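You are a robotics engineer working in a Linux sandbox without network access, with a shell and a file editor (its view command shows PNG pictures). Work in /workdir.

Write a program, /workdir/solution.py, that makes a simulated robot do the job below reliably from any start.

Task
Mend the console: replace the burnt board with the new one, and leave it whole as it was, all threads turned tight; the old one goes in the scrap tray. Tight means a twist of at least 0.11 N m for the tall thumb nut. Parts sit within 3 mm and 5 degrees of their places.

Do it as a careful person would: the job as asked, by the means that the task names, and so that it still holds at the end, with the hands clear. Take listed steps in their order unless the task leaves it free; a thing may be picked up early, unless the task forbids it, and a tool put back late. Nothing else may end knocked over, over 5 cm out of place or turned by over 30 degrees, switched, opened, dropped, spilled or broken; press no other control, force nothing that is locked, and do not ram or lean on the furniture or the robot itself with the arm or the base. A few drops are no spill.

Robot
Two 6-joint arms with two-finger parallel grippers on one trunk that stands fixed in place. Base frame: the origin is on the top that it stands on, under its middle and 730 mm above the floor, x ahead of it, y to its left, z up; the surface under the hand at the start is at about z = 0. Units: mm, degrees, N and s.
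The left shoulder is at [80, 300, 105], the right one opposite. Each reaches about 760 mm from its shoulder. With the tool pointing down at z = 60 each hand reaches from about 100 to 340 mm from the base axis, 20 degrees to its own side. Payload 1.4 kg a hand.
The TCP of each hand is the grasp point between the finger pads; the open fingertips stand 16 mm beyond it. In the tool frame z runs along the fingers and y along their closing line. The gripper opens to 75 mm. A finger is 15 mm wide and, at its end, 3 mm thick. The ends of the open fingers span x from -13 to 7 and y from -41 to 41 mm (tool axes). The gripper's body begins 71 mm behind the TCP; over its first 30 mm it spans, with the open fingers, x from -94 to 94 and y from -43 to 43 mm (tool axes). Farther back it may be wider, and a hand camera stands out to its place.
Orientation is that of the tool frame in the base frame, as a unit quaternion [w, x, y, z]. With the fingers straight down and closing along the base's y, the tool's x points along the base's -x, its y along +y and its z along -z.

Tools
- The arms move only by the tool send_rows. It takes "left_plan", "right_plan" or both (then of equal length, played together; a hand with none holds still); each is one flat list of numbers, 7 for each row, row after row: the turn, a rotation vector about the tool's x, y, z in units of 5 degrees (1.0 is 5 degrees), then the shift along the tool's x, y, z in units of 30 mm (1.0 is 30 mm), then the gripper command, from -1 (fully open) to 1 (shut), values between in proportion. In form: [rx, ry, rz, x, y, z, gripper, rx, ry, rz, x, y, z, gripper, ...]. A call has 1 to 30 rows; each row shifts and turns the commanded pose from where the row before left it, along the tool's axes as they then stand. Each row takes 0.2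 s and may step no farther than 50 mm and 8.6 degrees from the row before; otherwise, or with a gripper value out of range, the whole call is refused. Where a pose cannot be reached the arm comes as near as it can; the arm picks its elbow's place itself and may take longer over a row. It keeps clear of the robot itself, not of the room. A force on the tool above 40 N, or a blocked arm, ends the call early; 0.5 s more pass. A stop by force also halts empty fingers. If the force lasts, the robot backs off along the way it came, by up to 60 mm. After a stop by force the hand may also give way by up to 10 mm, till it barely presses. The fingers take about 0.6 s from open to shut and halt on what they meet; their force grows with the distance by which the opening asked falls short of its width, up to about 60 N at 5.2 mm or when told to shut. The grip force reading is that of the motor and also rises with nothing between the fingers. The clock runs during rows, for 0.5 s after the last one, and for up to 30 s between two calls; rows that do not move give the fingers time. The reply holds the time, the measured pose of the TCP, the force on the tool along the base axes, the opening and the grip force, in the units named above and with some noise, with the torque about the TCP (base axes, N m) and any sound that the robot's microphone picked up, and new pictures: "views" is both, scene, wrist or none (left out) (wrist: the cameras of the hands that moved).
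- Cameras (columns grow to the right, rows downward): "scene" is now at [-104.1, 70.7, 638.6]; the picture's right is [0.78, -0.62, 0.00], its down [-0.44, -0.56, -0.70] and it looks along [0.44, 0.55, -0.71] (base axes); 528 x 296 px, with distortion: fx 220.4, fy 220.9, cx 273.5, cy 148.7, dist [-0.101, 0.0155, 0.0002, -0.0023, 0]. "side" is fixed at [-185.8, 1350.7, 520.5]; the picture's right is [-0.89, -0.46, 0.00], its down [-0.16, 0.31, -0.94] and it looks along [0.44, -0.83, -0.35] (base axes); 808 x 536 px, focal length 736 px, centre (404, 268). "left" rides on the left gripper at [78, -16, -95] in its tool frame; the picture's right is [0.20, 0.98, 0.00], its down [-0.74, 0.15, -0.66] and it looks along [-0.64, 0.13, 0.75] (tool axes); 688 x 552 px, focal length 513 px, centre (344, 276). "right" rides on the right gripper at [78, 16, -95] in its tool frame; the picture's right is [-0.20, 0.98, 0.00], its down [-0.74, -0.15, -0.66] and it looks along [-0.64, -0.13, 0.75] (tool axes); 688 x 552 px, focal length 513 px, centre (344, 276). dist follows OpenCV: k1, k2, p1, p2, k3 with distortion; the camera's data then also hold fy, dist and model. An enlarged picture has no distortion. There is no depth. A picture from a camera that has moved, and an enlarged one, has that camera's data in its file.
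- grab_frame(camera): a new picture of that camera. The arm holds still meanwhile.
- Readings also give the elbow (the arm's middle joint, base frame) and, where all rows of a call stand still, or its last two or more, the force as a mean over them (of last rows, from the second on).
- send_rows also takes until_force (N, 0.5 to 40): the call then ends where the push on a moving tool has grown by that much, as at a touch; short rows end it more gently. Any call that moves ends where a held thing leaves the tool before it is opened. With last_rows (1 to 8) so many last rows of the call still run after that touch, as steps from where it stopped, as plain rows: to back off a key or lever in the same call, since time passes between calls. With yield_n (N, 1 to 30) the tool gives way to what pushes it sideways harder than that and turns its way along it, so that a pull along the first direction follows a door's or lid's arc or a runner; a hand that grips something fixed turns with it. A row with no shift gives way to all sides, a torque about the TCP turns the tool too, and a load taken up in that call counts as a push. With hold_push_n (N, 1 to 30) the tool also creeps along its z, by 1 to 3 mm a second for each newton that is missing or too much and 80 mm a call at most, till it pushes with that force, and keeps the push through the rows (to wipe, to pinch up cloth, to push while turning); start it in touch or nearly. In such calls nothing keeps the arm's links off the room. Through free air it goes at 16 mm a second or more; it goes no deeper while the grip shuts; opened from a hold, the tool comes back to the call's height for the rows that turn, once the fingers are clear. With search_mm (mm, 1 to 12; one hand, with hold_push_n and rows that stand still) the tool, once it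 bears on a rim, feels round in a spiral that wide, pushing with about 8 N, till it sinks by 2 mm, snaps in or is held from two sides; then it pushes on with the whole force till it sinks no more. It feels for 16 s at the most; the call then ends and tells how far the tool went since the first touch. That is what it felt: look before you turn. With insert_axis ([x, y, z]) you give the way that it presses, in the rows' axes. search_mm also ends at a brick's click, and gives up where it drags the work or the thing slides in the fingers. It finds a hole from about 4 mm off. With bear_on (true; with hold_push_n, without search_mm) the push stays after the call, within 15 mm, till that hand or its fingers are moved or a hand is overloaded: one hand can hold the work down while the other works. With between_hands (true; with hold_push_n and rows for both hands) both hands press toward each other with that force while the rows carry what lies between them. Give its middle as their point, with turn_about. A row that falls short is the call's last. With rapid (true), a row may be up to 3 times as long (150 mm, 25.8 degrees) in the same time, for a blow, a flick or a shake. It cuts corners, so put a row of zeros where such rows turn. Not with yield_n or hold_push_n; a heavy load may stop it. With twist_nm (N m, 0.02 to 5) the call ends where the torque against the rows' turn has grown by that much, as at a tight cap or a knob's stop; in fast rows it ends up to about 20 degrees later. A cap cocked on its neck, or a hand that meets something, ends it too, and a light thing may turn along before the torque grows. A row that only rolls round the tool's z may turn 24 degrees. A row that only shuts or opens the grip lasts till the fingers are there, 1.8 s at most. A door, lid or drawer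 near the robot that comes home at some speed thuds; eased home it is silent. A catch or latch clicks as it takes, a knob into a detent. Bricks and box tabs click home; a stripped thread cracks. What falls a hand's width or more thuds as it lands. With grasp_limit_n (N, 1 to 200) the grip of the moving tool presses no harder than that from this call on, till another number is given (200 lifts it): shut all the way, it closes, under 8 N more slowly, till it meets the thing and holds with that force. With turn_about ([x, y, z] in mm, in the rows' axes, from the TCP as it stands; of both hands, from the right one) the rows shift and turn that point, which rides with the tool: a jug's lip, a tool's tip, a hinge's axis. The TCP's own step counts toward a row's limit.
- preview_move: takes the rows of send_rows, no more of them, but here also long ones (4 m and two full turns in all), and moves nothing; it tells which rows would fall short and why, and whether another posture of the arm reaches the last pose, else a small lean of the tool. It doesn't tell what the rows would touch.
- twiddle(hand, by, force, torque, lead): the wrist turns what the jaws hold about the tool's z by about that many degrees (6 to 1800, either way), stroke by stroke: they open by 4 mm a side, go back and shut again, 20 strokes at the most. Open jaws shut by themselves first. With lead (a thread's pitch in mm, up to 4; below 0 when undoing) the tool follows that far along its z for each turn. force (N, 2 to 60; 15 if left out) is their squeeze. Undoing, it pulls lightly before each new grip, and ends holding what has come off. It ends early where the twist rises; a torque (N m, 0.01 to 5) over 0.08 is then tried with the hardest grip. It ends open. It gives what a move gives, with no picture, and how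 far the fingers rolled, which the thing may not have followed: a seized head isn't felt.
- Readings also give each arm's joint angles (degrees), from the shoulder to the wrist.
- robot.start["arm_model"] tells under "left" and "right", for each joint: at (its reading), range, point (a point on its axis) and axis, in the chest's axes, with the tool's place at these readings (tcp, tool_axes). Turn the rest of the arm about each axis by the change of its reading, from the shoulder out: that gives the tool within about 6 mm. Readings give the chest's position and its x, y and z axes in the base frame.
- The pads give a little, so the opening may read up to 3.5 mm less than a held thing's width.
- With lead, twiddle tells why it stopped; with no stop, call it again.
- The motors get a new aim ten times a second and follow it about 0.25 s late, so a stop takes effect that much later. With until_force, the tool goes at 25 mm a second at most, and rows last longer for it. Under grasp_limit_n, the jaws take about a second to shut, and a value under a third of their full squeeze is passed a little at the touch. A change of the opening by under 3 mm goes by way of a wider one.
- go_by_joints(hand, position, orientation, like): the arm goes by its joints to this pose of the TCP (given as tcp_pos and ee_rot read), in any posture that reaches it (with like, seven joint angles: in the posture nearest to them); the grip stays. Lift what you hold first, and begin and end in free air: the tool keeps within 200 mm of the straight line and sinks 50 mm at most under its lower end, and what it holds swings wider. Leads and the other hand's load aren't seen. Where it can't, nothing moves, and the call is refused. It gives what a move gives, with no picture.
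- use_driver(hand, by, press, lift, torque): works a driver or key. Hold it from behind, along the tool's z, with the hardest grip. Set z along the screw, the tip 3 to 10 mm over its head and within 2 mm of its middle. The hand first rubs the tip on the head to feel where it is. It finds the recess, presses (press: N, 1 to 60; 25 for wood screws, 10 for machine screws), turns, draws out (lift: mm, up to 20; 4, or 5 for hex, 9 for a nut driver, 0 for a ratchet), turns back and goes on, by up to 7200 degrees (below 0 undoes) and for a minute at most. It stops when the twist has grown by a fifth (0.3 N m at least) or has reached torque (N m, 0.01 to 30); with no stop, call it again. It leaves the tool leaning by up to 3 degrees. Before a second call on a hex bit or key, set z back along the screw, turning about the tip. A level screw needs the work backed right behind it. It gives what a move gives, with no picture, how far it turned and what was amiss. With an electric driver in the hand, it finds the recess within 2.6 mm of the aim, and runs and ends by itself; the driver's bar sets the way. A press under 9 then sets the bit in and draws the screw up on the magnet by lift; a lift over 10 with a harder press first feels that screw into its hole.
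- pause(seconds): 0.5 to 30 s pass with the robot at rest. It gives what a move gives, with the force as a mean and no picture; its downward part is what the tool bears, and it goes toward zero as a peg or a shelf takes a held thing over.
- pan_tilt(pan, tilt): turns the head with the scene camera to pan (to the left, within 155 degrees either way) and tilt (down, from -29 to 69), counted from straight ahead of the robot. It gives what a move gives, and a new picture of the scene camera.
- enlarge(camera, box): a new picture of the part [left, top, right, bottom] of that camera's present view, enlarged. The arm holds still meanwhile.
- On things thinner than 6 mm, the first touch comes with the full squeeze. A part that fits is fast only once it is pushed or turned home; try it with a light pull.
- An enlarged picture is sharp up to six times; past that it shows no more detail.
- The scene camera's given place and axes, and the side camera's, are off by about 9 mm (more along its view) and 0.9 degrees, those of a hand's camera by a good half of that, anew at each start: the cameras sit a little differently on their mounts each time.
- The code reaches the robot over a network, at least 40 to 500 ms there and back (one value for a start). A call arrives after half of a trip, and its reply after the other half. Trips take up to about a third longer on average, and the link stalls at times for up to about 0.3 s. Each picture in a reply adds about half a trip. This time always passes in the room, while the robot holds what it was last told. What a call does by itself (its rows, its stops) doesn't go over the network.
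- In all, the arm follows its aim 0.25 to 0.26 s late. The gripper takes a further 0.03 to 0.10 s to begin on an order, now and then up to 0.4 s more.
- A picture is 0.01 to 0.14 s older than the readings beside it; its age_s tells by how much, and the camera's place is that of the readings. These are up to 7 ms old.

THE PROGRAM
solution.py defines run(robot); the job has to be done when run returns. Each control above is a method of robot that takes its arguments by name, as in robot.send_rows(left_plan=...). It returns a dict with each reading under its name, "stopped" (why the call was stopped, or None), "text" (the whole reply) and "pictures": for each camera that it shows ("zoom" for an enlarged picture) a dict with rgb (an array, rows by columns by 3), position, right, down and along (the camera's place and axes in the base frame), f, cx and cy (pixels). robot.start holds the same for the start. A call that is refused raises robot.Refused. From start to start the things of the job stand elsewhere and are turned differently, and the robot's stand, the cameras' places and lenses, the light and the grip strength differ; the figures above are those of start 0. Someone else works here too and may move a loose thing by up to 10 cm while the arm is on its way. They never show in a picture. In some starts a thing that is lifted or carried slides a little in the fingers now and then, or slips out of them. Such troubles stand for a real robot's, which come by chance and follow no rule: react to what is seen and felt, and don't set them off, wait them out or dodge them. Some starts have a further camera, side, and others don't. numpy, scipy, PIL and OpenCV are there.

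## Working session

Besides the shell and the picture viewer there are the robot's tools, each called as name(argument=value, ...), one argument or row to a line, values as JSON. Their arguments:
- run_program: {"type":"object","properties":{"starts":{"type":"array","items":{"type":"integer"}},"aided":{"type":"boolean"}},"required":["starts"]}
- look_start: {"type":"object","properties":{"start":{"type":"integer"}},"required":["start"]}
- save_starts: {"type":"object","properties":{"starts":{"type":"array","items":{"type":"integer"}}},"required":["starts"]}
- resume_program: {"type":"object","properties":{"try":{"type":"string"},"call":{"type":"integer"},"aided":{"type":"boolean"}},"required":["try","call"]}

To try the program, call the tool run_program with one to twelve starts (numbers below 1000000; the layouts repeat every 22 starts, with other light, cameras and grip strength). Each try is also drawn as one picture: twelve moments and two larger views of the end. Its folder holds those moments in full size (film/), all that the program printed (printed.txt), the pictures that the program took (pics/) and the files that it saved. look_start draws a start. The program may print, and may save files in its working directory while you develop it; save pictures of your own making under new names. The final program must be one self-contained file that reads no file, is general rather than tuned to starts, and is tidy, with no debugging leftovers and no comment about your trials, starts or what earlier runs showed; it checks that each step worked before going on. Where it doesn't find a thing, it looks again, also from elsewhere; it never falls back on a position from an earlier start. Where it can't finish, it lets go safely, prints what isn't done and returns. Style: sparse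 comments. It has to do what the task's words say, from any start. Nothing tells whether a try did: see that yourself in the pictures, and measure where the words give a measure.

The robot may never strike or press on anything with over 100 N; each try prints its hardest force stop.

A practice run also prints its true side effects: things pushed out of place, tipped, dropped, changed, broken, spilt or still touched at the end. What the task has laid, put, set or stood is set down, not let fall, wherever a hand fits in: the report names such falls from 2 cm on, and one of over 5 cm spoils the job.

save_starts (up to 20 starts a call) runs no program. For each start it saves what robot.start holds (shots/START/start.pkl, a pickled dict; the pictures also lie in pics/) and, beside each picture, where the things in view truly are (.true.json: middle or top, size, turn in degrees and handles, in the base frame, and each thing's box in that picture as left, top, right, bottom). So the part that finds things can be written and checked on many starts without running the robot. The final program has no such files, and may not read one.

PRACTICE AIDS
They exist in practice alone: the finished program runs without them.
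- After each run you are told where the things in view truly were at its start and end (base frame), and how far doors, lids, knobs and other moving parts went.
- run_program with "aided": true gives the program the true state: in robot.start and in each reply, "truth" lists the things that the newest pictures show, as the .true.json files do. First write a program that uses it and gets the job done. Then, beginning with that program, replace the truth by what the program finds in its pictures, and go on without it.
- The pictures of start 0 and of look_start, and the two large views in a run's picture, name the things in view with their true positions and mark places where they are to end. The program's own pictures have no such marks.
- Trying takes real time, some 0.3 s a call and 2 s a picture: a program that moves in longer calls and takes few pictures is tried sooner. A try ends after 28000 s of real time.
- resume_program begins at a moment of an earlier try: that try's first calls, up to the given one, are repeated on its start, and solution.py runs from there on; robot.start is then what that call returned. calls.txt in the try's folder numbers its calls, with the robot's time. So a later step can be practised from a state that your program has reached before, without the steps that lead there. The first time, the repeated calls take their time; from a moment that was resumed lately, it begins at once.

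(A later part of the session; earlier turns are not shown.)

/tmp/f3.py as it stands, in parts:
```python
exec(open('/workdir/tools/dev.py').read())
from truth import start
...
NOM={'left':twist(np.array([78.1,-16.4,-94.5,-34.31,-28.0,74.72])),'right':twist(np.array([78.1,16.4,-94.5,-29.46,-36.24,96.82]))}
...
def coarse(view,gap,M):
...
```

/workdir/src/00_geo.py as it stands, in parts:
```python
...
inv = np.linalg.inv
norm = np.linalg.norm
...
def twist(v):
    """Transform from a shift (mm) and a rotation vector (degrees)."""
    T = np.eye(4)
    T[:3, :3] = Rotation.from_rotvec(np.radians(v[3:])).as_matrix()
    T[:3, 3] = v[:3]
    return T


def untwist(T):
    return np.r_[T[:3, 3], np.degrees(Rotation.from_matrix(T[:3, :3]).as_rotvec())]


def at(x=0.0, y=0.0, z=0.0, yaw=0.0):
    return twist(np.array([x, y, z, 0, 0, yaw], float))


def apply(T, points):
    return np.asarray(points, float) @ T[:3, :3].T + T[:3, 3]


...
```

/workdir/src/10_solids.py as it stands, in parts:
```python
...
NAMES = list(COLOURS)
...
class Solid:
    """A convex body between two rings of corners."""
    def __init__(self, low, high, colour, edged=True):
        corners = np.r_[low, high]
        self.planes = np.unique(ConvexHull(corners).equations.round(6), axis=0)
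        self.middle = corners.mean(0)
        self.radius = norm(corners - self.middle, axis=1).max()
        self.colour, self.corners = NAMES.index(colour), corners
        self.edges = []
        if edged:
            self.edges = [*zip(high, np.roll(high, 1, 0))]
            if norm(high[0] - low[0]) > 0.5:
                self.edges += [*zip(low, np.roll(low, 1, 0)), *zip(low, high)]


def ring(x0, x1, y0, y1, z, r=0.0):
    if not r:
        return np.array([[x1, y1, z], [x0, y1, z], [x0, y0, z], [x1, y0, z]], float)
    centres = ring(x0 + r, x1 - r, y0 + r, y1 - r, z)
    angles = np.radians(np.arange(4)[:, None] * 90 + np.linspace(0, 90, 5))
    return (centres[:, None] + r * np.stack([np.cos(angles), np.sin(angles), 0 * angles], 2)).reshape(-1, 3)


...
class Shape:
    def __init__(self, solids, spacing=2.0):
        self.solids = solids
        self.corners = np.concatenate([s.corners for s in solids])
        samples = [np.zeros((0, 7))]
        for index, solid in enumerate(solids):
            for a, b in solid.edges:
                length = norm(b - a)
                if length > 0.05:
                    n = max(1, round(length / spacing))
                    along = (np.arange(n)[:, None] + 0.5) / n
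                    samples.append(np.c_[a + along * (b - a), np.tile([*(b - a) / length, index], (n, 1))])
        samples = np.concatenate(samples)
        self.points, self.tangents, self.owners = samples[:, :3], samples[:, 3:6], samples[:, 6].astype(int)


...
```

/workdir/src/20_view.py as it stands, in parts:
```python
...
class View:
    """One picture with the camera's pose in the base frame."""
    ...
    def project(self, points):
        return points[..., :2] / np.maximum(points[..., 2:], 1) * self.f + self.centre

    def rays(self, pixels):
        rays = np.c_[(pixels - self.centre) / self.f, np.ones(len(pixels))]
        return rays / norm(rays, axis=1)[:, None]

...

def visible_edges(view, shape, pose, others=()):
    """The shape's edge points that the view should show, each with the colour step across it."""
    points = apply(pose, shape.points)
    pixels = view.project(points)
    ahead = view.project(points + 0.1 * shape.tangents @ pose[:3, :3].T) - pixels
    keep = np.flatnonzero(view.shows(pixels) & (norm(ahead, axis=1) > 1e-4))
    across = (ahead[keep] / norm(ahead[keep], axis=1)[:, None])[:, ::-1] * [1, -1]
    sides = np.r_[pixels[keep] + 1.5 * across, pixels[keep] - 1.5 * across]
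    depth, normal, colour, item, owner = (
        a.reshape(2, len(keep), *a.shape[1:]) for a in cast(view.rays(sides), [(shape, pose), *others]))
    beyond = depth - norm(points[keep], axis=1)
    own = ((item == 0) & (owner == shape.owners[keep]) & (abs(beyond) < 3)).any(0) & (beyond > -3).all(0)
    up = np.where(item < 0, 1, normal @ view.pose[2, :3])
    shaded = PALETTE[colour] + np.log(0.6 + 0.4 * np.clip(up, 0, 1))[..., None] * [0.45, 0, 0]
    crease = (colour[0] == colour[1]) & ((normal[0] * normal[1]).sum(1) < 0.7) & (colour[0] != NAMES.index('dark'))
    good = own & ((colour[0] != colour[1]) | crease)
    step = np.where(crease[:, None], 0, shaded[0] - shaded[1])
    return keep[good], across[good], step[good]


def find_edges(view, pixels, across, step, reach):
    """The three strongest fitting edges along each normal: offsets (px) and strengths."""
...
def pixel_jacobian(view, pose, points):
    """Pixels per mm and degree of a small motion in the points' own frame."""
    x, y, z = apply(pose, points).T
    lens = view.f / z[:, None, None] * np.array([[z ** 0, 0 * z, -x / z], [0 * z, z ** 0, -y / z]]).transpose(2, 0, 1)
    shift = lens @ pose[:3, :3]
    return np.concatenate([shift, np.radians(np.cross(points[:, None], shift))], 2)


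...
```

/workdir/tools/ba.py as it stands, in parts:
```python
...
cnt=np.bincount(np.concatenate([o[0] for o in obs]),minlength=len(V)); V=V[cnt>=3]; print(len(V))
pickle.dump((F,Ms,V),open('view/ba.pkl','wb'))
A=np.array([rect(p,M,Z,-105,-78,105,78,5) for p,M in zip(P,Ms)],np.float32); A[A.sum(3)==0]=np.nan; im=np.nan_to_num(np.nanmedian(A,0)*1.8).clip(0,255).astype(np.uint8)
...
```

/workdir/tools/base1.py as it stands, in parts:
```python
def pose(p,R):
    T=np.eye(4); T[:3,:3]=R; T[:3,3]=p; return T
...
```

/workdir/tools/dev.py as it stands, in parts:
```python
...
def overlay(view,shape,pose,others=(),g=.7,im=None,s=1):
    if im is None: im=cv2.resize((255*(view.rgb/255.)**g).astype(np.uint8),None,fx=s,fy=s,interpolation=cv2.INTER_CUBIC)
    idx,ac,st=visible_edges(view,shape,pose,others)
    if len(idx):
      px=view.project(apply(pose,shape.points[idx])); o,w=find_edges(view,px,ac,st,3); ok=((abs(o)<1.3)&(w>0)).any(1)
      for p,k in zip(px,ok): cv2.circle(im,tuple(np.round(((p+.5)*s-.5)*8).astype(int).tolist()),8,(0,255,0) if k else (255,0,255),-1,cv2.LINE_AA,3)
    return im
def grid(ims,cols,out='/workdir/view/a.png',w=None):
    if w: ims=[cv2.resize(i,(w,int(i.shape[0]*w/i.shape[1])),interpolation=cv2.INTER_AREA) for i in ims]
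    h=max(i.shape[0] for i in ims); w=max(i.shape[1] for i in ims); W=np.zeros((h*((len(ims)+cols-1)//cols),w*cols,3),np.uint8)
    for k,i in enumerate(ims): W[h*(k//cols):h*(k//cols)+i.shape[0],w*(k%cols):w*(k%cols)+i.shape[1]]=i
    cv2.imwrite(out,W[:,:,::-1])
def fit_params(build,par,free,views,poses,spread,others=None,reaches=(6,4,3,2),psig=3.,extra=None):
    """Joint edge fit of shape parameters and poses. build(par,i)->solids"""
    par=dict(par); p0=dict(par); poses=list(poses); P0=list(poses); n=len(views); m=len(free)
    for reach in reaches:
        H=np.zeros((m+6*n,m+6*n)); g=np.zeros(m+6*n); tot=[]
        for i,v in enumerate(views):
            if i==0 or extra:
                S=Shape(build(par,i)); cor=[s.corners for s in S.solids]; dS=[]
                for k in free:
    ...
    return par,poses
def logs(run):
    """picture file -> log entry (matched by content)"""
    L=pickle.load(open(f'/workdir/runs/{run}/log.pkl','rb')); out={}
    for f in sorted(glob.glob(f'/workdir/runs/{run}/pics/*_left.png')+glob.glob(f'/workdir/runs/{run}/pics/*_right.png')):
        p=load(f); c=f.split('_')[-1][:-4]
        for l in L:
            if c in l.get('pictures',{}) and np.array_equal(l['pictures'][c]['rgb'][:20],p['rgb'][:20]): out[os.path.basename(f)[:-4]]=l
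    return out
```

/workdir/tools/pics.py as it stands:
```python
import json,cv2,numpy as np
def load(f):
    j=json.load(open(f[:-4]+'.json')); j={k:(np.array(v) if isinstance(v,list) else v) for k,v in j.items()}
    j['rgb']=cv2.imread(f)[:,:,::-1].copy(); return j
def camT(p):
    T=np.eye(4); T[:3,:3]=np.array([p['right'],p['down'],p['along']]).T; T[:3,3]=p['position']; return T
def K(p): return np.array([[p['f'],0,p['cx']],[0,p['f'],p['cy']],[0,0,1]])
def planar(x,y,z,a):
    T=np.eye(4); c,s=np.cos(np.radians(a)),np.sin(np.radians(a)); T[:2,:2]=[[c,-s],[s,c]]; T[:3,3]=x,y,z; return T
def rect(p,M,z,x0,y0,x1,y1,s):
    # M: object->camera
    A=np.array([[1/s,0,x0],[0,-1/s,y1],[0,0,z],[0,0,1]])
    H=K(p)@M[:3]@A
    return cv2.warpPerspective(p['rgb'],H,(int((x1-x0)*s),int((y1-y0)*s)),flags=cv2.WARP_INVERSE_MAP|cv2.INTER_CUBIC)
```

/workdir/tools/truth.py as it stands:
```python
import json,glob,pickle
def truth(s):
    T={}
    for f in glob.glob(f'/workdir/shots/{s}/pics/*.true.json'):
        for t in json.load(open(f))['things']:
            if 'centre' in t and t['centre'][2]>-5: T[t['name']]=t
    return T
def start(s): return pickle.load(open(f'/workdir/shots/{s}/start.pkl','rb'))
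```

View /workdir/view/a.png

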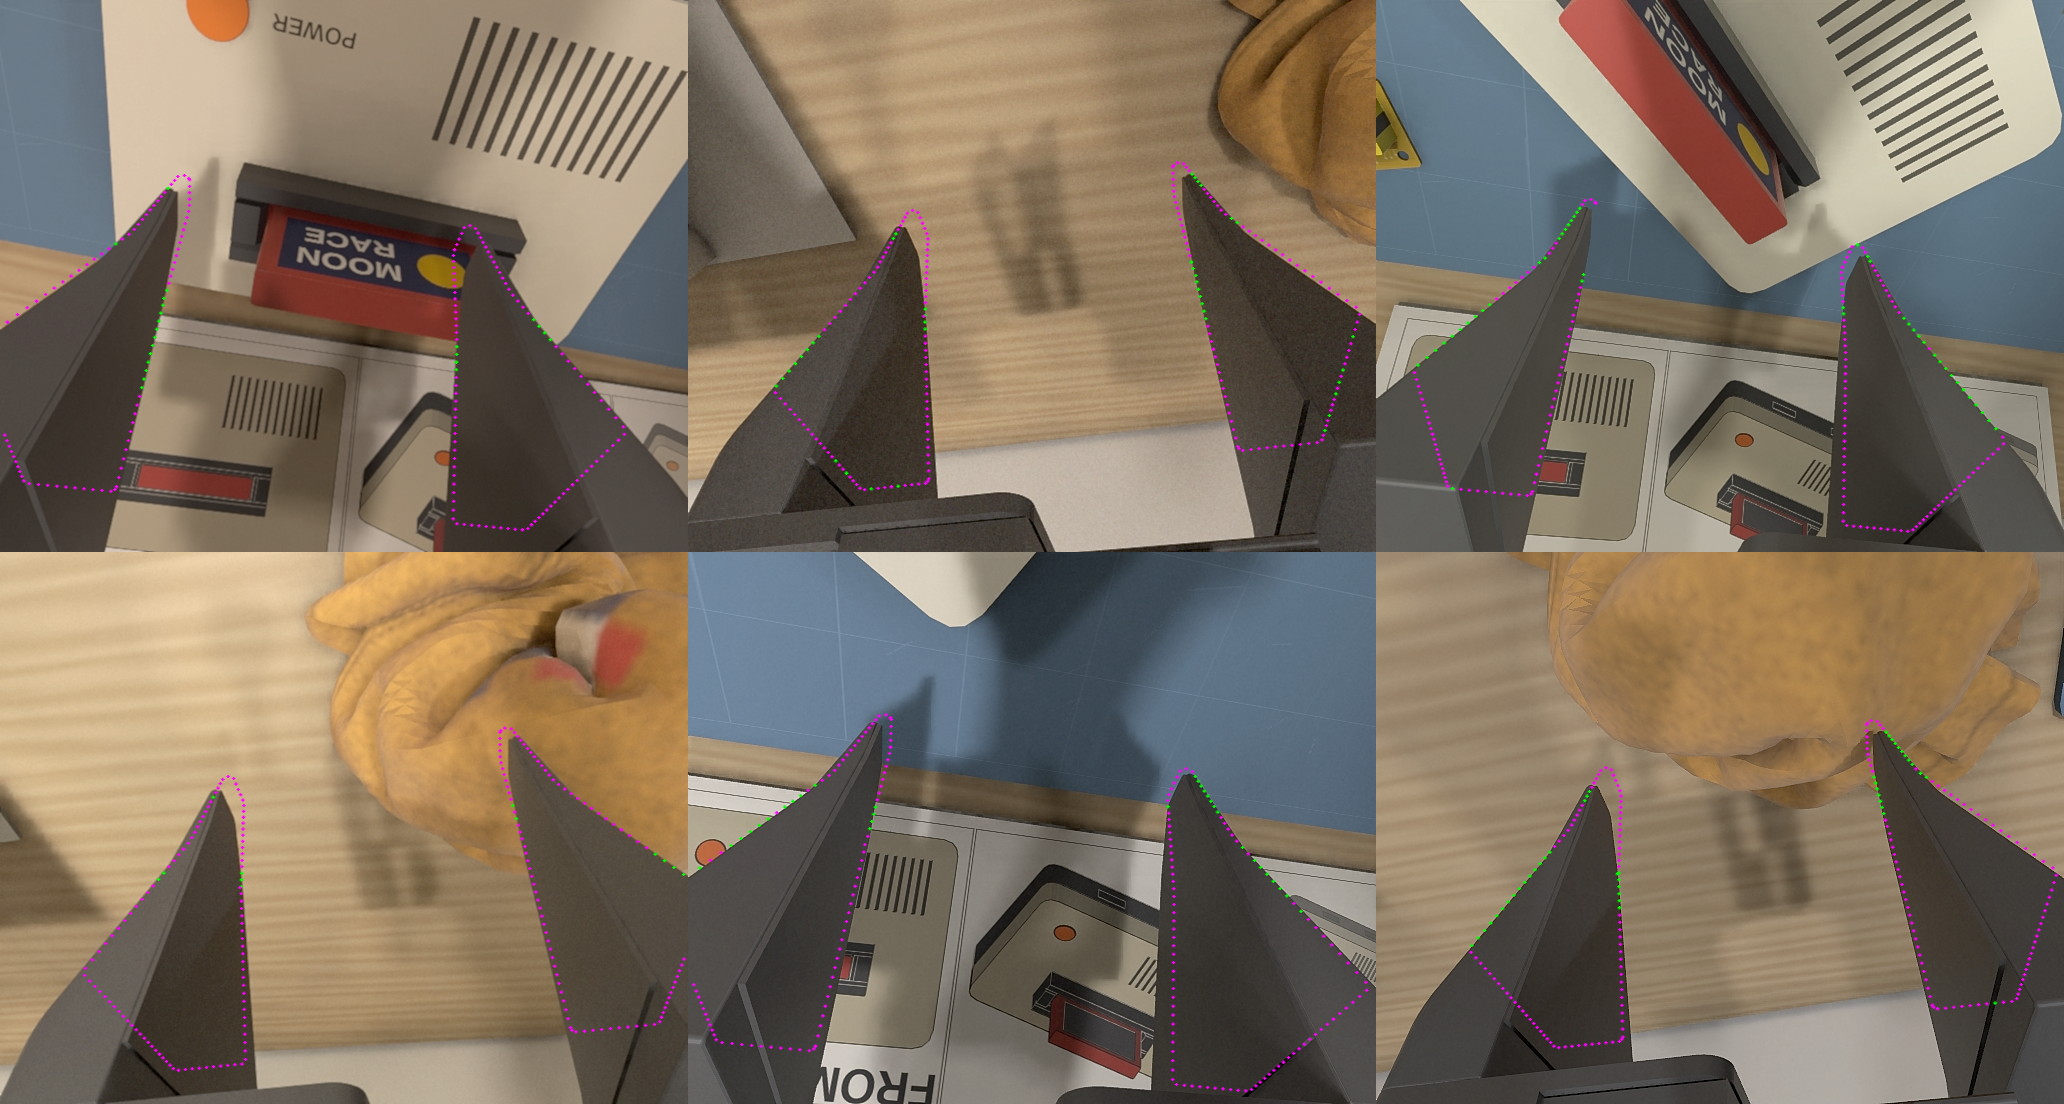

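```bash
cd /workdir; export OMP_NUM_THREADS=1; python3 - <<'E'
import re
s=open('src/20_view.py').read()
s=s.replace("def visible_edges(view, shape, pose, others=()):","def visible_edges(view, shape, pose, others=()):")
s=s.replace("    up = np.where(item < 0, 1, normal @ view.pose[2, :3])\n","    colour[item < 0] = shape.backdrop\n    up = np.where(item < 0, 1, normal @ view.pose[2, :3])\n")
open('src/20_view.py','w').write(s)
s=open('src/10_solids.py').read()
s=s.replace("""    def __init__(self, solids, spacing=2.0):
        self.solids = solids""","""    def __init__(self, solids, spacing=2.0, backdrop='mat'):
        self.solids, self.backdrop = solids, NAMES.index(backdrop)""")
s=s.replace("""            self.edges = [*zip(high, np.roll(high, 1, 0))]
            if norm(high[0] - low[0]) > 0.5:
                self.edges += [*zip(low, np.roll(low, 1, 0)), *zip(low, high)]""","""            self.edges = [*zip(high, np.roll(high, 1, 0))]
            if norm(high[0] - low[0]) > 0.5:
                self.edges += [*zip(low, high), *zip(low, np.roll(low, 1, 0))]""")
open('src/10_solids.py','w').write(s)
s=open('tools/dev.py').read()
i=s.index('def fit_params'); j=s.index('def logs')
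s=s[:i]+'''def fit_params(build,par,free,views,poses,spread,others=None,reaches=(6,4,3,2),psig=3.,extra=None,group=None,backdrop='mat',keep=None,quiet=False,spacing=2.):
    """Joint edge fit of shape parameters and poses. build(par,i)->solids; group[i]=pose index of view i"""
    par=dict(par); p0=dict(par); poses=list(poses); P0=list(poses); n=len(poses); m=len(free)
    if group is None: group=list(range(n))
    if extra is None: extra=[0]*len(views)
    for reach in reaches:
        H=np.zeros((m+6*n,m+6*n)); g=np.zeros(m+6*n); tot=[]; cache={}
        for i,v in enumerate(views):
            if extra[i] not in cache:
                S=Shape(build(par,extra[i]),spacing,backdrop); dS=[]
                for k in free:
                    so=build(dict(par,**{k:par[k]+.01}),extra[i]); D=[]
                    for a,b in zip(S.solids,so):
                        for (a0,a1),(b0,b1) in zip(a.edges,b.edges):
                            L=norm(a1-a0)
                            if L>.05:
                                q=max(1,round(L/spacing)); t=(np.arange(q)[:,None]+.5)/q; D.append(((b0-a0)*(1-t)+(b1-a1)*t)/.01)
                    dS.append(np.concatenate(D))
                cache[extra[i]]=S,(np.stack(dS,2) if m else np.zeros((len(S.points),3,0)))
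            S,dS=cache[extra[i]]; gi=group[i]; P=poses[gi]
            idx,ac,st=visible_edges(v,S,P,others(i,P) if others else ())
            if keep is not None: k=keep(S.points[idx]); idx,ac,st=idx[k],ac[k],st[k]
            if len(idx)<5: tot.append(0); continue
            pts=S.points[idx]; o,w=find_edges(v,v.project(apply(P,pts)),ac,st,reach)
            W=w/(1+(o/(.5*reach))**2)**2; pk=np.arange(len(idx)),W.argmax(1); o=o[pk]; W=W[pk]; tot.append(((abs(o)<1)&(W>0)).mean())
            J=np.einsum('nk,nkj->nj',ac,pixel_jacobian(v,P,pts)); Jp=np.einsum('nj,njk->nk',J[:,:3],dS[idx])
            A=np.c_[Jp,J]; ii=np.r_[:m,m+6*gi:m+6*gi+6]
            H[np.ix_(ii,ii)]+=A.T*W@A; g[ii]+=A.T*W@o
        for gi in range(n):
            ii=np.arange(m+6*gi,m+6*gi+6); k=1/np.square(spread,dtype=float); H[ii,ii]+=k; g[ii]-=k*untwist(inv(P0[gi])@poses[gi])
        H[range(m),range(m)]+=1/psig**2; g[:m]-=np.array([par[k]-p0[k] for k in free])/psig**2
        x=np.linalg.solve(H,g)
        for j,k in enumerate(free): par[k]+=x[j]
        poses=[P@twist(x[m+6*i:m+6*i+6]) for i,P in enumerate(poses)]
    sd=np.sqrt(np.diag(inv(H)))
    if not quiet: print(', '.join(f'{k}={par[k]:.2f}({sd[j]:.2f})' for j,k in enumerate(free))); print('share',np.array(tot))
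    return par,poses
'''+s[j:]
open('tools/dev.py','w').write(s)
E
cat > /tmp/f4.py <<'E'
__name__='x'
exec(open('/tmp/f3.py').read())
p=load('runs/011_start4/pics/031_left.png'); v=View(p); M=at(-8,1.2,6.3)@NOM['left']@at(0,0,0)
M[:3,3]=np.array([79,-16.2,-94.4])+[-8,1.2,6.3]
for u,i in [((440,213),0),((427,247),0),((418,320),.3),((406,530),2)]:
    r=v.rays(np.array([u],float))[0]@M[:3,:3].T; print(M[:3,3]+r*(22.5+i-M[1,3])/r[1])
E
python3 /tmp/f4.py
```

```text
[ 6.13 22.5  16.97]
[-4.39 22.5  16.65]
[-18.04  22.8    3.54]
[-47.79  24.5  -36.36]
```

```bash
cd /workdir; export OMP_NUM_THREADS=1; cat > /tmp/f5.py <<'E'
__name__='x'
exec(open('/tmp/f3.py').read())
par=dict(xf=7,b0=-4.4,b1=-29,b2=-52,z0=16.3,z1=-12,z2=-46,i0=0,i1=0.6,i2=2.2,o0=2.6,o1=6.5,o2=20.,xf0=6.,xf2=7.5)
def fingers(p,gap):
    S=[(p['z0'],p['b0'],p['xf0'],p['i0'],p['o0']),(p['z1'],p['b1'],p['xf'],p['i1'],p['o1']),(p['z2'],p['b2'],p['xf2'],p['i2'],p['o2'])]
    out=[]
    for s in (-1,1):
        R=[ring(b,f,s*(gap/2+i),s*(gap/2+o),z) for z,b,f,i,o in S]
        out+=[Solid(a,b,'dark') for a,b in zip(R,R[1:])]
    return out
M=NOM['left'].copy(); M[:3,3]=np.array([79,-16.2,-94.4])+[-8,1.2,6.3]
gaps=[75,60,45,30,15]
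V=[View(load(f'runs/011_start4/pics/{n}_left.png')) for n in '029 030 031 033 034'.split()]
kw=dict(backdrop='grey',keep=lambda P:P[:,2]>-44)
par,P=fit_params(fingers,par,[k for k in par if k not in('z2','z0','xf')],V,[inv(M)],[3,3,3,.5,.5,.5],extra=gaps,group=[0]*5,reaches=(15,10,6,4,3,2),**kw)
print(untwist(P[0]@NOM['left']))
VR=[View(load(f'runs/011_start4/pics/{n}_right.png')) for n in '040 042 043 044 045'.split()]
PR,sc=coarse(VR[0],75,NOM['right'])
par,P=fit_params(fingers,par,[k for k in par if k not in('z2','z0','xf')],V+VR,P+[PR],[3,3,3,.5,.5,.5],extra=gaps*2,group=[0]*5+[1]*5,reaches=(15,10,6,4,3,2),**kw)
print(untwist(P[0]@NOM['left']),untwist(P[1]@NOM['right']))
pickle.dump((par,P),open('/tmp/f5.pkl','wb'))
grid([overlay(v,Shape(fingers(par,g),2,'grey'),p,s=1.5,g=.5)[200:] for v,g,p in [(V[0],75,P[0]),(V[3],30,P[0]),(VR[1],60,P[1]),(VR[4],15,P[1])]],2)
E
python3 /tmp/f5.py
```

```text
b0=-5.43(0.45), b1=-28.15(0.46), b2=-58.85(1.09), z1=-10.83(0.46), i0=0.02(0.08), i1=0.61(0.11), i2=2.90(0.19), o0=2.77(0.11), o1=7.36(0.16), o2=21.78(0.31), xf0=6.59(0.37), xf2=7.51(0.43)
share [0.91 0.92 0.94 0.81 0.68]
[ 0.14 -0.74 -6.01  0.43  0.06 -0.68]
b0=-4.89(0.34), b1=-26.89(0.32), b2=-60.01(0.75), z1=-10.01(0.31), i0=-0.05(0.06), i1=0.55(0.06), i2=3.17(0.11), o0=2.77(0.07), o1=7.47(0.09), o2=22.08(0.22), xf0=7.04(0.24), xf2=7.71(0.30)
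share [0.91 0.9  0.91 0.81 0.73 0.72 0.64 0.73 0.7  0.63]
[ 0.11 -0.17 -5.92  0.52  0.04 -0.72] [-1.27  2.18  0.68  0.39  0.16 -0.61]
```

View /workdir/view/a.png

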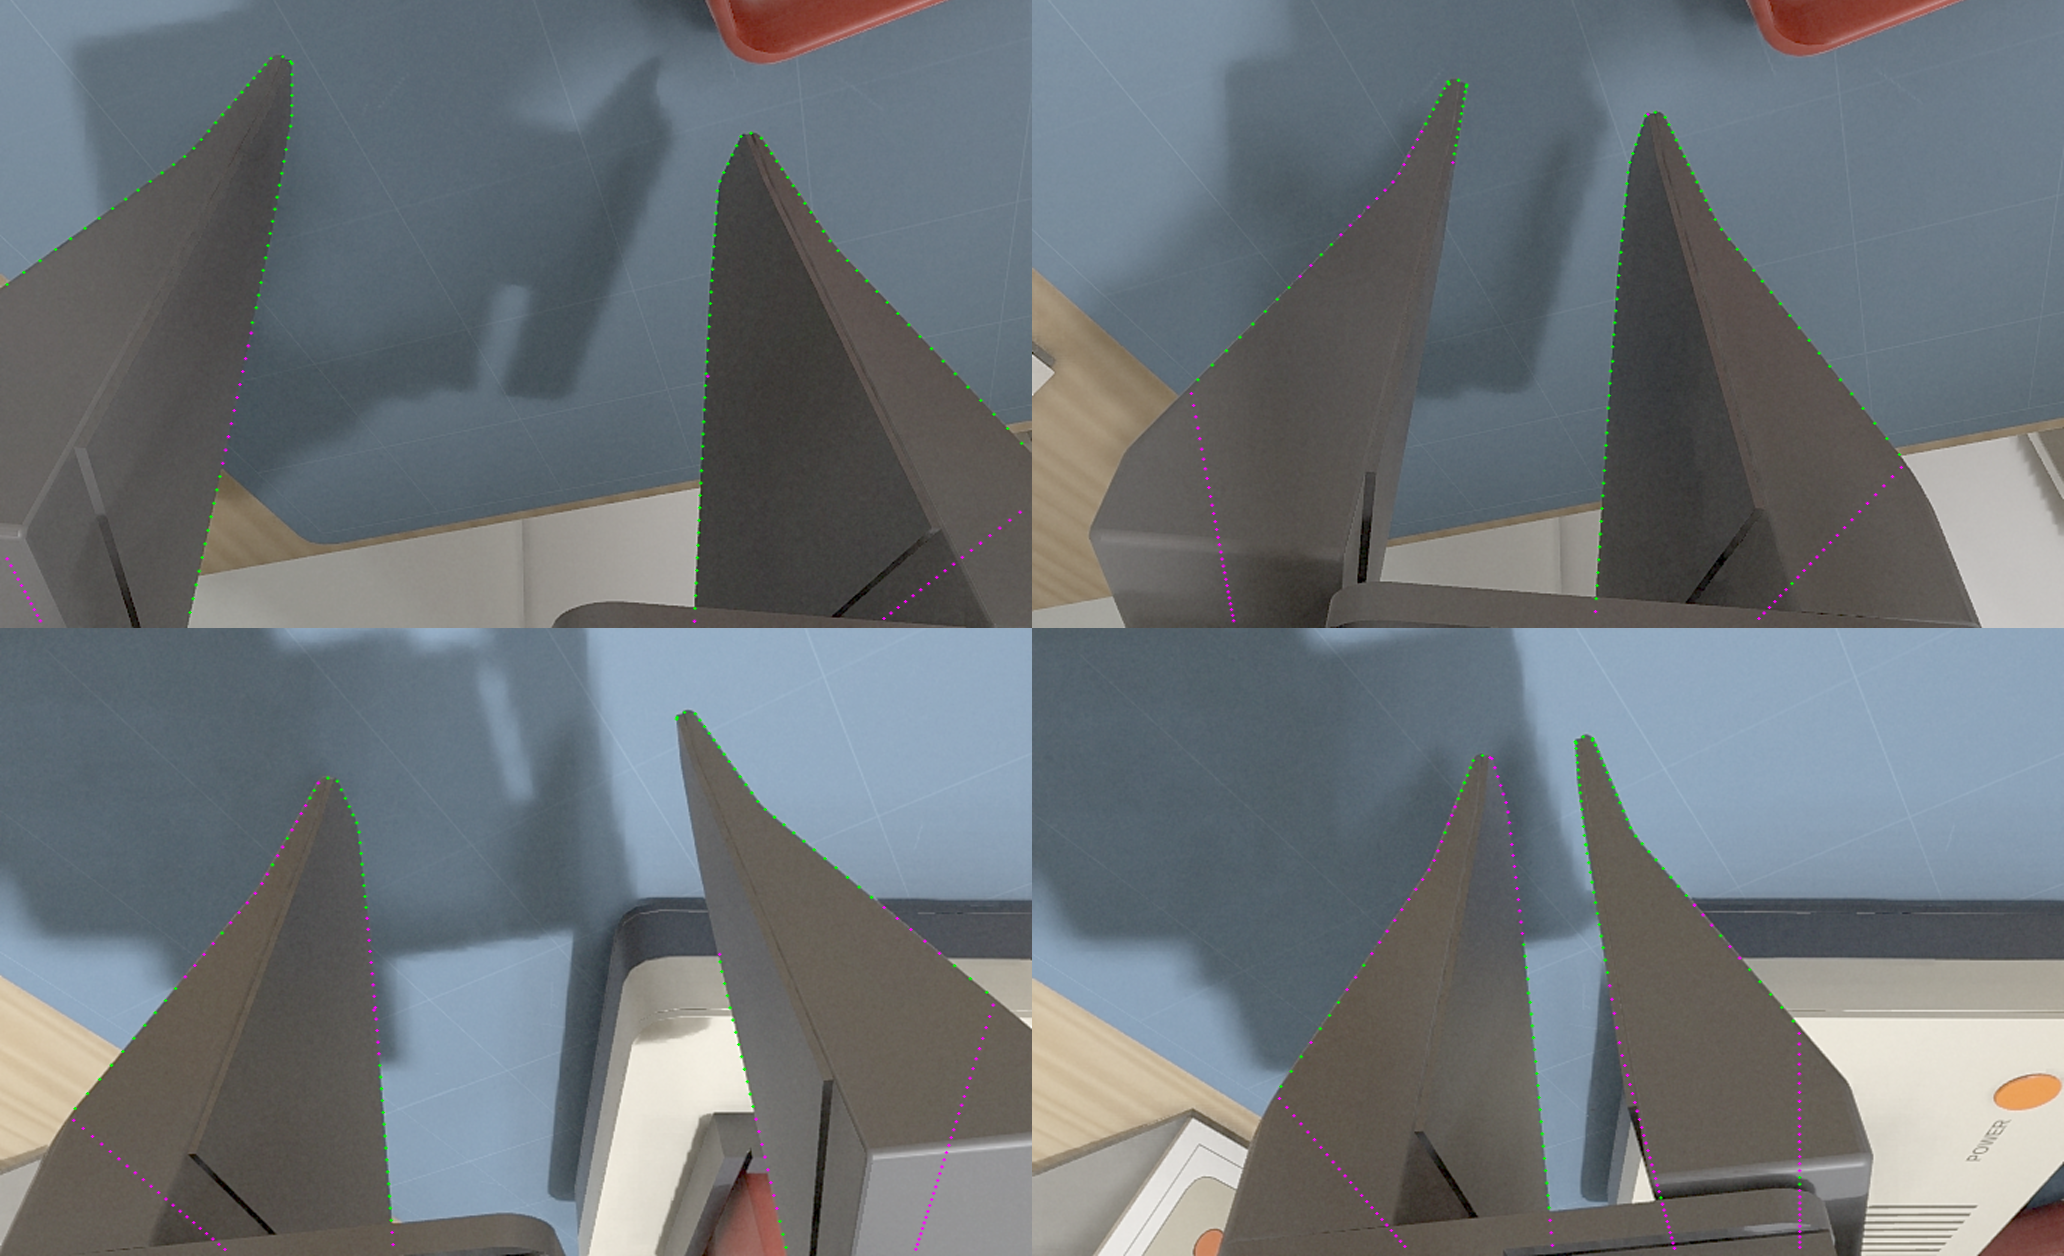

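```bash
cd /workdir; export OMP_NUM_THREADS=1; cat > /tmp/f6.py <<'E'
__name__='x'
exec(open('/tmp/f5.py').read().split("M=NOM")[0])
par,P2=pickle.load(open('/tmp/f5.pkl','rb'))
kw=dict(backdrop='grey',keep=lambda P:P[:,2]>-44)
V=[];P=[];H=[]
for s in range(22):
    st=start(s)
    for h in ['left','right']:
        v=View(st['pictures'][h]); V.append(v); P.append(coarse(v,75,NOM[h])[0]); H.append(h)
_,P=fit_params(fingers,par,[],V,P,[5,5,5,.7,.7,.7],extra=[75]*44,reaches=(10,6,4,3,2),**kw)
gaps=[75,60,45,30,15]
V+=[View(load(f'runs/011_start4/pics/{n}_left.png')) for n in '029 030 031 033 034'.split()]+[View(load(f'runs/011_start4/pics/{n}_right.png')) for n in '040 042 043 044 045'.split()]
P0=[inv(NOM[h]) for h in H]
par,P=fit_params(fingers,par,[k for k in par if k not in('z2','z0','xf')],V,P,[5,5,5,.7,.7,.7],extra=[75]*44+gaps*2,group=list(range(44))+[8]*5+[9]*5,reaches=(4,3,2,2),**kw)
E=np.array([untwist(NOM[h]@p) for h,p in zip(H,P)])
C=np.array([untwist(inv(NOM[h])@inv(p)) for h,p in zip(H,P)])
print(C)
for k in (0,1): print('tool',E[k::2].mean(0),E[k::2].std(0)); print('cam',C[k::2].mean(0),C[k::2].std(0))
pickle.dump((par,P),open('/tmp/f6.pkl','wb'))
m=start(0)['arm_model']['left']; print(m)
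E
python3 /tmp/f6.py
```

```text
share [0.85 0.95 0.91 0.84 0.8  0.93 0.91 0.98 0.92 0.97 0.9  0.99 0.93 0.95 0.93 0.99 0.95 0.98 0.89 0.98 0.9  0.97 0.88 0.95 0.89 0.95 0.8  0.85 0.84 0.89 0.92 0.97 0.89 0.96 0.96 0.99 0.91 0.85 0.84
 0.96 0.96 0.99 0.9  0.96]
b0=-4.64(0.14), b1=-26.46(0.13), b2=-60.03(0.33), z1=-9.26(0.14), i0=-0.17(0.04), i1=0.57(0.03), i2=3.18(0.06), o0=2.55(0.05), o1=7.45(0.05), o2=22.63(0.16), xf0=7.30(0.11), xf2=7.50(0.14)
share [0.85 0.94 0.89 0.83 0.78 0.93 0.9  0.98 0.89 0.97 0.89 0.98 0.95 0.96 0.93 0.98 0.95 0.97 0.89 0.98 0.89 0.97 0.85 0.95 0.88 0.95 0.79 0.86 0.85 0.87 0.91 0.97 0.88 0.96 0.97 0.99 0.87 0.86 0.81
 0.97 0.97 0.99 0.9  0.97 0.89 0.84 0.88 0.8  0.7  0.69 0.64 0.69 0.64 0.61]
[[  2.59  -4.04   6.63  -0.02   0.66  -0.15]
 [ -2.44   0.87  -4.38  -0.32  -0.36   0.18]
 [ -1.2   -7.02  -8.58  -0.35   0.03  -0.34]
 [  0.15   3.71   4.44  -0.45  -0.39   0.  ]
 [ -1.82   3.41  -4.96  -0.17   0.84  -0.35]
 [ -3.61  -0.4  -10.32  -0.71  -0.07   0.53]
 [  5.42  -0.64  -4.25  -0.57   0.7   -0.19]
 [ -6.18  -2.63   0.09  -0.33   0.25   0.33]
 [ -0.19  -0.61   6.33  -0.79   0.02   0.73]
 [  1.42  -3.22  -0.3   -0.78  -0.22   0.58]
 [ -0.62  -3.47  -4.49  -0.72   0.03   0.6 ]
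 [  1.13  -3.18  12.78  -0.01  -0.36  -0.03]
 [ -0.37  -5.13  -0.05  -1.2    0.12  -0.  ]
 [ -4.6   -1.09  -4.97  -0.54   0.08   0.72]
 [ -1.     1.66   1.77  -0.8    0.58  -0.17]
 [ -1.23  -6.56  -3.33  -0.7   -0.23   0.25]
 [  3.32  -3.05   4.17  -0.12  -0.23   0.06]
 [  2.4   -2.14   0.06  -0.61  -0.37   0.32]
 [ -2.07  -2.23   5.45  -0.8    0.4   -0.67]
 [ -0.95  -6.97  -7.49  -1.19   0.76   0.47]
 [  1.44  -0.39  -1.49  -0.24  -0.23  -1.26]
 [  3.19  -3.72  -6.58   0.18   0.22   0.09]
 [  1.94  -5.04   5.78  -1.07  -0.01   0.18]
 [  0.11  -4.87  -4.6   -0.81  -0.04   0.3 ]
 [ -0.43  -9.5    6.9   -1.06   0.14  -0.62]
 [  3.93  -0.96  -7.72  -0.34   0.25  -0.21]
 [  1.55  -1.07   5.04  -0.29   0.63  -0.15]
 [ -1.4   -4.89  -6.34  -0.71  -0.12  -0.05]
 [ -4.6   -1.56  10.44  -0.96   0.3    0.16]
 [  2.5    0.75  11.69  -1.15  -0.13  -0.33]
 [ -2.79  -3.84  -1.78  -0.89   0.53  -0.32]
 [ -9.71  -1.78  -4.32  -0.51   0.14  -0.29]
 [  6.61  -3.16   3.34  -0.58   0.55  -0.22]
 [  1.68  -2.59  -5.72  -0.61   0.44   0.15]
 [ -0.87  -3.06   9.26  -0.24   0.4    0.01]
 [ -1.78  -6.61   1.06  -1.09   0.32  -0.13]
 [ -4.16  -6.38   2.46  -0.57   0.07  -0.06]
 [ -0.43  -1.32  -4.35  -0.9   -0.57   0.28]
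 [ -2.03  -6.87   2.28  -0.28   0.24  -0.22]
 [ -1.99  -5.43   0.28  -0.98   0.2    0.1 ]
 [  3.98  -3.1   10.99  -0.67  -0.07   0.53]
 [  2.37  -4.25   3.37  -0.35   0.07   0.03]
 [ -1.45   1.67   3.06  -0.39   0.05   0.16]
 [ -0.72  -3.28  -5.26  -0.99   0.43   0.17]]
tool [ 0.33 -0.79 -3.09  0.24  0.54  0.25] [3.82 3.04 4.43 0.34 0.33 0.41]
cam [ 0.15 -2.88  2.65 -0.58  0.26 -0.1 ] [2.85 3.05 5.11 0.33 0.31 0.43]
tool [-2.37  0.22  0.55 -0.02  0.64 -0.11] [4.47 3.18 4.43 0.29 0.36 0.3 ]
cam [-0.74 -2.75 -1.9  -0.63  0.01  0.16] [3.18 2.6  5.77 0.35 0.32 0.27]
{'at': [0.58, 23.75, 0.0, 77.01, 78.52, 89.37, 0.85], 'range': [[-148.0, 173.0], [-88.0, 118.0], [0.0, 0.0], [2.0, 175.0], [-88.0, 88.0], [2.0, 178.0], [-118.0, 118.0]], 'point': [[60.0, 300.0, -40.9], [80.0, 299.8, 0.0], [80.0, 299.8, 0.0], [186.3, 298.7, 241.7], [438.2, 296.1, 254.9], [478.6, 295.7, 181.3], [439.6, 295.8, 145.6]], 'axis': [[0.0, 0.0, -1.0], [0.0102, 0.9999, 0.0], [0.0, 0.0, 0.0], [0.0102, 0.9999, 0.0], [0.0102, 0.9999, 0.0], [0.9999, -0.0102, 0.0124], [-0.0123, 0.0111, 0.9999]], 'slides': [False, False, False, False, False, False, False], 'tcp': [397.2, 294.1, 14.0], 'tool_axes': [[-0.9999, -0.0047, -0.0122], [-0.0046, 0.9999, -0.0112], [0.0123, -0.0111, -0.9999]]}
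```

```bash
cd /workdir; export OMP_NUM_THREADS=1; cat > /tmp/f7.py <<'E'
__name__='x'
exec(open('/tmp/f5.py').read().split("M=NOM")[0])
par,P=pickle.load(open('/tmp/f6.pkl','rb'))
kw=dict(backdrop='grey',keep=lambda P:P[:,2]>-44)
V=[];H=[]
for s in range(22):
    st=start(s)
    for h in ['left','right']: V.append(View(st['pictures'][h])); H.append(h)
gaps=[75,60,45,30,15]
V+=[View(load(f'runs/011_start4/pics/{n}_left.png')) for n in '029 030 031 033 034'.split()]+[View(load(f'runs/011_start4/pics/{n}_right.png')) for n in '040 042 043 044 045'.split()]
par.update(xf0=7.1,xf=7,xf2=7,z0=16.)
P=[p@twist(np.array([0.2,0,0.3,0,-.6,0])) for p in P]
par,P=fit_params(fingers,par,[k for k in par if k not in('z2','z0','xf','xf0','xf2')],V,P,[5,5,5,.3,.3,.3],extra=[75]*44+gaps*2,group=list(range(44))+[8]*5+[9]*5,reaches=(4,3,2,2),**kw)
E=np.array([untwist(NOM[h]@p) for h,p in zip(H,P)]); print(E.mean(0))
pickle.dump((par,P),open('/tmp/f7.pkl','wb'))
for f in sorted(glob.glob('runs/011_start4/pics/0[0-2]*_left.png')):
    v=View(load(f)); _,Q=fit_params(fingers,par,[],[v],[coarse(v,75,NOM['left'])[0]],[5,5,5,.35,.35,.35],extra=[75],reaches=(10,6,3,2),quiet=True,**kw); print(f[-12:],untwist(inv(P[8])@Q[0]))
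E
python3 /tmp/f7.py
```

```text
b0=-4.77(0.09), b1=-26.61(0.11), b2=-60.39(0.23), z1=-9.75(0.10), i0=-0.09(0.03), i1=0.53(0.03), i2=3.15(0.05), o0=2.71(0.04), o1=7.26(0.05), o2=22.34(0.06)
share [0.85 0.95 0.9  0.83 0.78 0.92 0.9  0.98 0.89 0.97 0.89 0.99 0.95 0.96 0.92 0.97 0.95 0.97 0.9  0.97 0.89 0.97 0.85 0.94 0.89 0.94 0.79 0.85 0.86 0.87 0.92 0.97 0.89 0.96 0.96 0.99 0.86 0.86 0.81
 0.96 0.96 0.99 0.89 0.97 0.89 0.85 0.9  0.78 0.68 0.69 0.63 0.7  0.65 0.59]
[-0.93 -0.29 -0.72  0.11  0.07  0.07]
000_left.png [ 0.07  0.06 -0.04  0.09 -0.01  0.14]
002_left.png [-0.01 -0.01  0.02  0.04 -0.07  0.03]
003_left.png [-0.03 -0.02 -0.03  0.04 -0.1   0.  ]
005_left.png [-0.07  0.17  0.16  0.05 -0.09  0.24]
006_left.png [-0.12  0.25  0.3   0.02 -0.13  0.32]
008_left.png [ 0.02  0.12  0.14  0.08 -0.02  0.19]
009_left.png [-0.03  0.01 -0.02  0.08 -0.08  0.06]
011_left.png [ 0.02  0.01 -0.14  0.09 -0.03  0.06]
012_left.png [ 0.   -0.01 -0.12  0.05 -0.04  0.01]
015_left.png [-0.01 -0.01 -0.06  0.08 -0.06  0.06]
016_left.png [-0.04  0.03  0.03  0.11 -0.1   0.13]
017_left.png [ 0.03  0.05  0.02  0.05 -0.04  0.08]
019_left.png [0.01 0.11 0.1  0.03 0.01 0.16]
020_left.png [-0.01  0.   -0.09  0.06 -0.03  0.06]
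022_left.png [ 0.04  0.02 -0.11  0.05  0.    0.06]
025_left.png [-0.05  0.11  0.14  0.06 -0.09  0.16]
026_left.png [-0.09  0.15  0.37 -0.15 -0.21  0.14]
029_left.png [-0.06  0.07  0.18 -0.01 -0.09  0.04]
```

```bash
cd /workdir; export OMP_NUM_THREADS=1
cat > /tmp/b0.py <<'E'
exec(open('/workdir/tools/dev.py').read())
F,M,V=pickle.load(open('view/ba.pkl','rb'))
for i,(f,m) in enumerate(zip(F,M)): print(i,f,inv(m)[:3,3],np.degrees(np.arctan2(m[2,1],m[2,0])).round())
ims=[(255*(load(f)['rgb']/255.)**.6).astype(np.uint8) for f in F]
for i,im in enumerate(ims): cv2.putText(im,str(i),(10,40),0,1.2,(255,255,0),2)
grid(ims,5,w=400)
E
python3 /tmp/b0.py
```

```text
0 runs/006_start0/pics/059_left.png [-19.99 -71.85 173.35] 102.0
1 runs/006_start0/pics/061_left.png [  -9.54 -120.65  191.72] 103.0
2 runs/006_start0/pics/056_left.png [-101.02  -34.89  169.63] 9.0
3 runs/006_start0/pics/054_left.png [-49.57 -34.34 166.02] 8.0
4 runs/006_start0/pics/045_left.png [ 76.07  14.35 229.69] -165.0
5 runs/006_start0/pics/048_left.png [ 49.25   5.17 190.26] -162.0
6 runs/006_start0/pics/064_left.png [ 60.75  -8.96 165.21] -163.0
7 runs/006_start0/pics/066_left.png [ 59.38  -9.09 152.08] -164.0
8 runs/006_start0/pics/050_left.png [ -8.98 -10.62 176.48] -164.0
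9 runs/005_start0/pics/041_left.png [ 94.04 -76.73 224.94] 140.0
10 runs/007_start0/pics/081_left.png [-81.5  -38.25 133.38] 14.0
11 runs/011_start4/pics/079_left.png [ 17.4  -62.91 241.2 ] 103.0
12 runs/011_start4/pics/080_left.png [ 17.13 -43.   190.24] 103.0
13 runs/011_start4/pics/082_left.png [116.51  15.6  199.39] -169.0
14 runs/011_start4/pics/083_left.png [ 45.07  14.77 189.91] -169.0
15 runs/011_start4/pics/085_left.png [  6.86 -56.97 170.63] 152.0
16 runs/011_start4/pics/088_left.png [ 17.12 -57.88 182.44] 53.0
17 runs/011_start4/pics/089_left.png [-89.98 -22.15 193.7 ] 17.0
18 runs/011_start4/pics/090_left.png [-29.42 -10.34 182.6 ] 18.0
19 runs/011_start4/pics/092_left.png [-80.05 -68.65 163.31] 33.0
20 runs/011_start4/pics/093_left.png [  -1.04 -102.21  161.1 ] 103.0
21 runs/011_start4/pics/095_left.png [ 58.33 -26.48 160.83] -179.0
```

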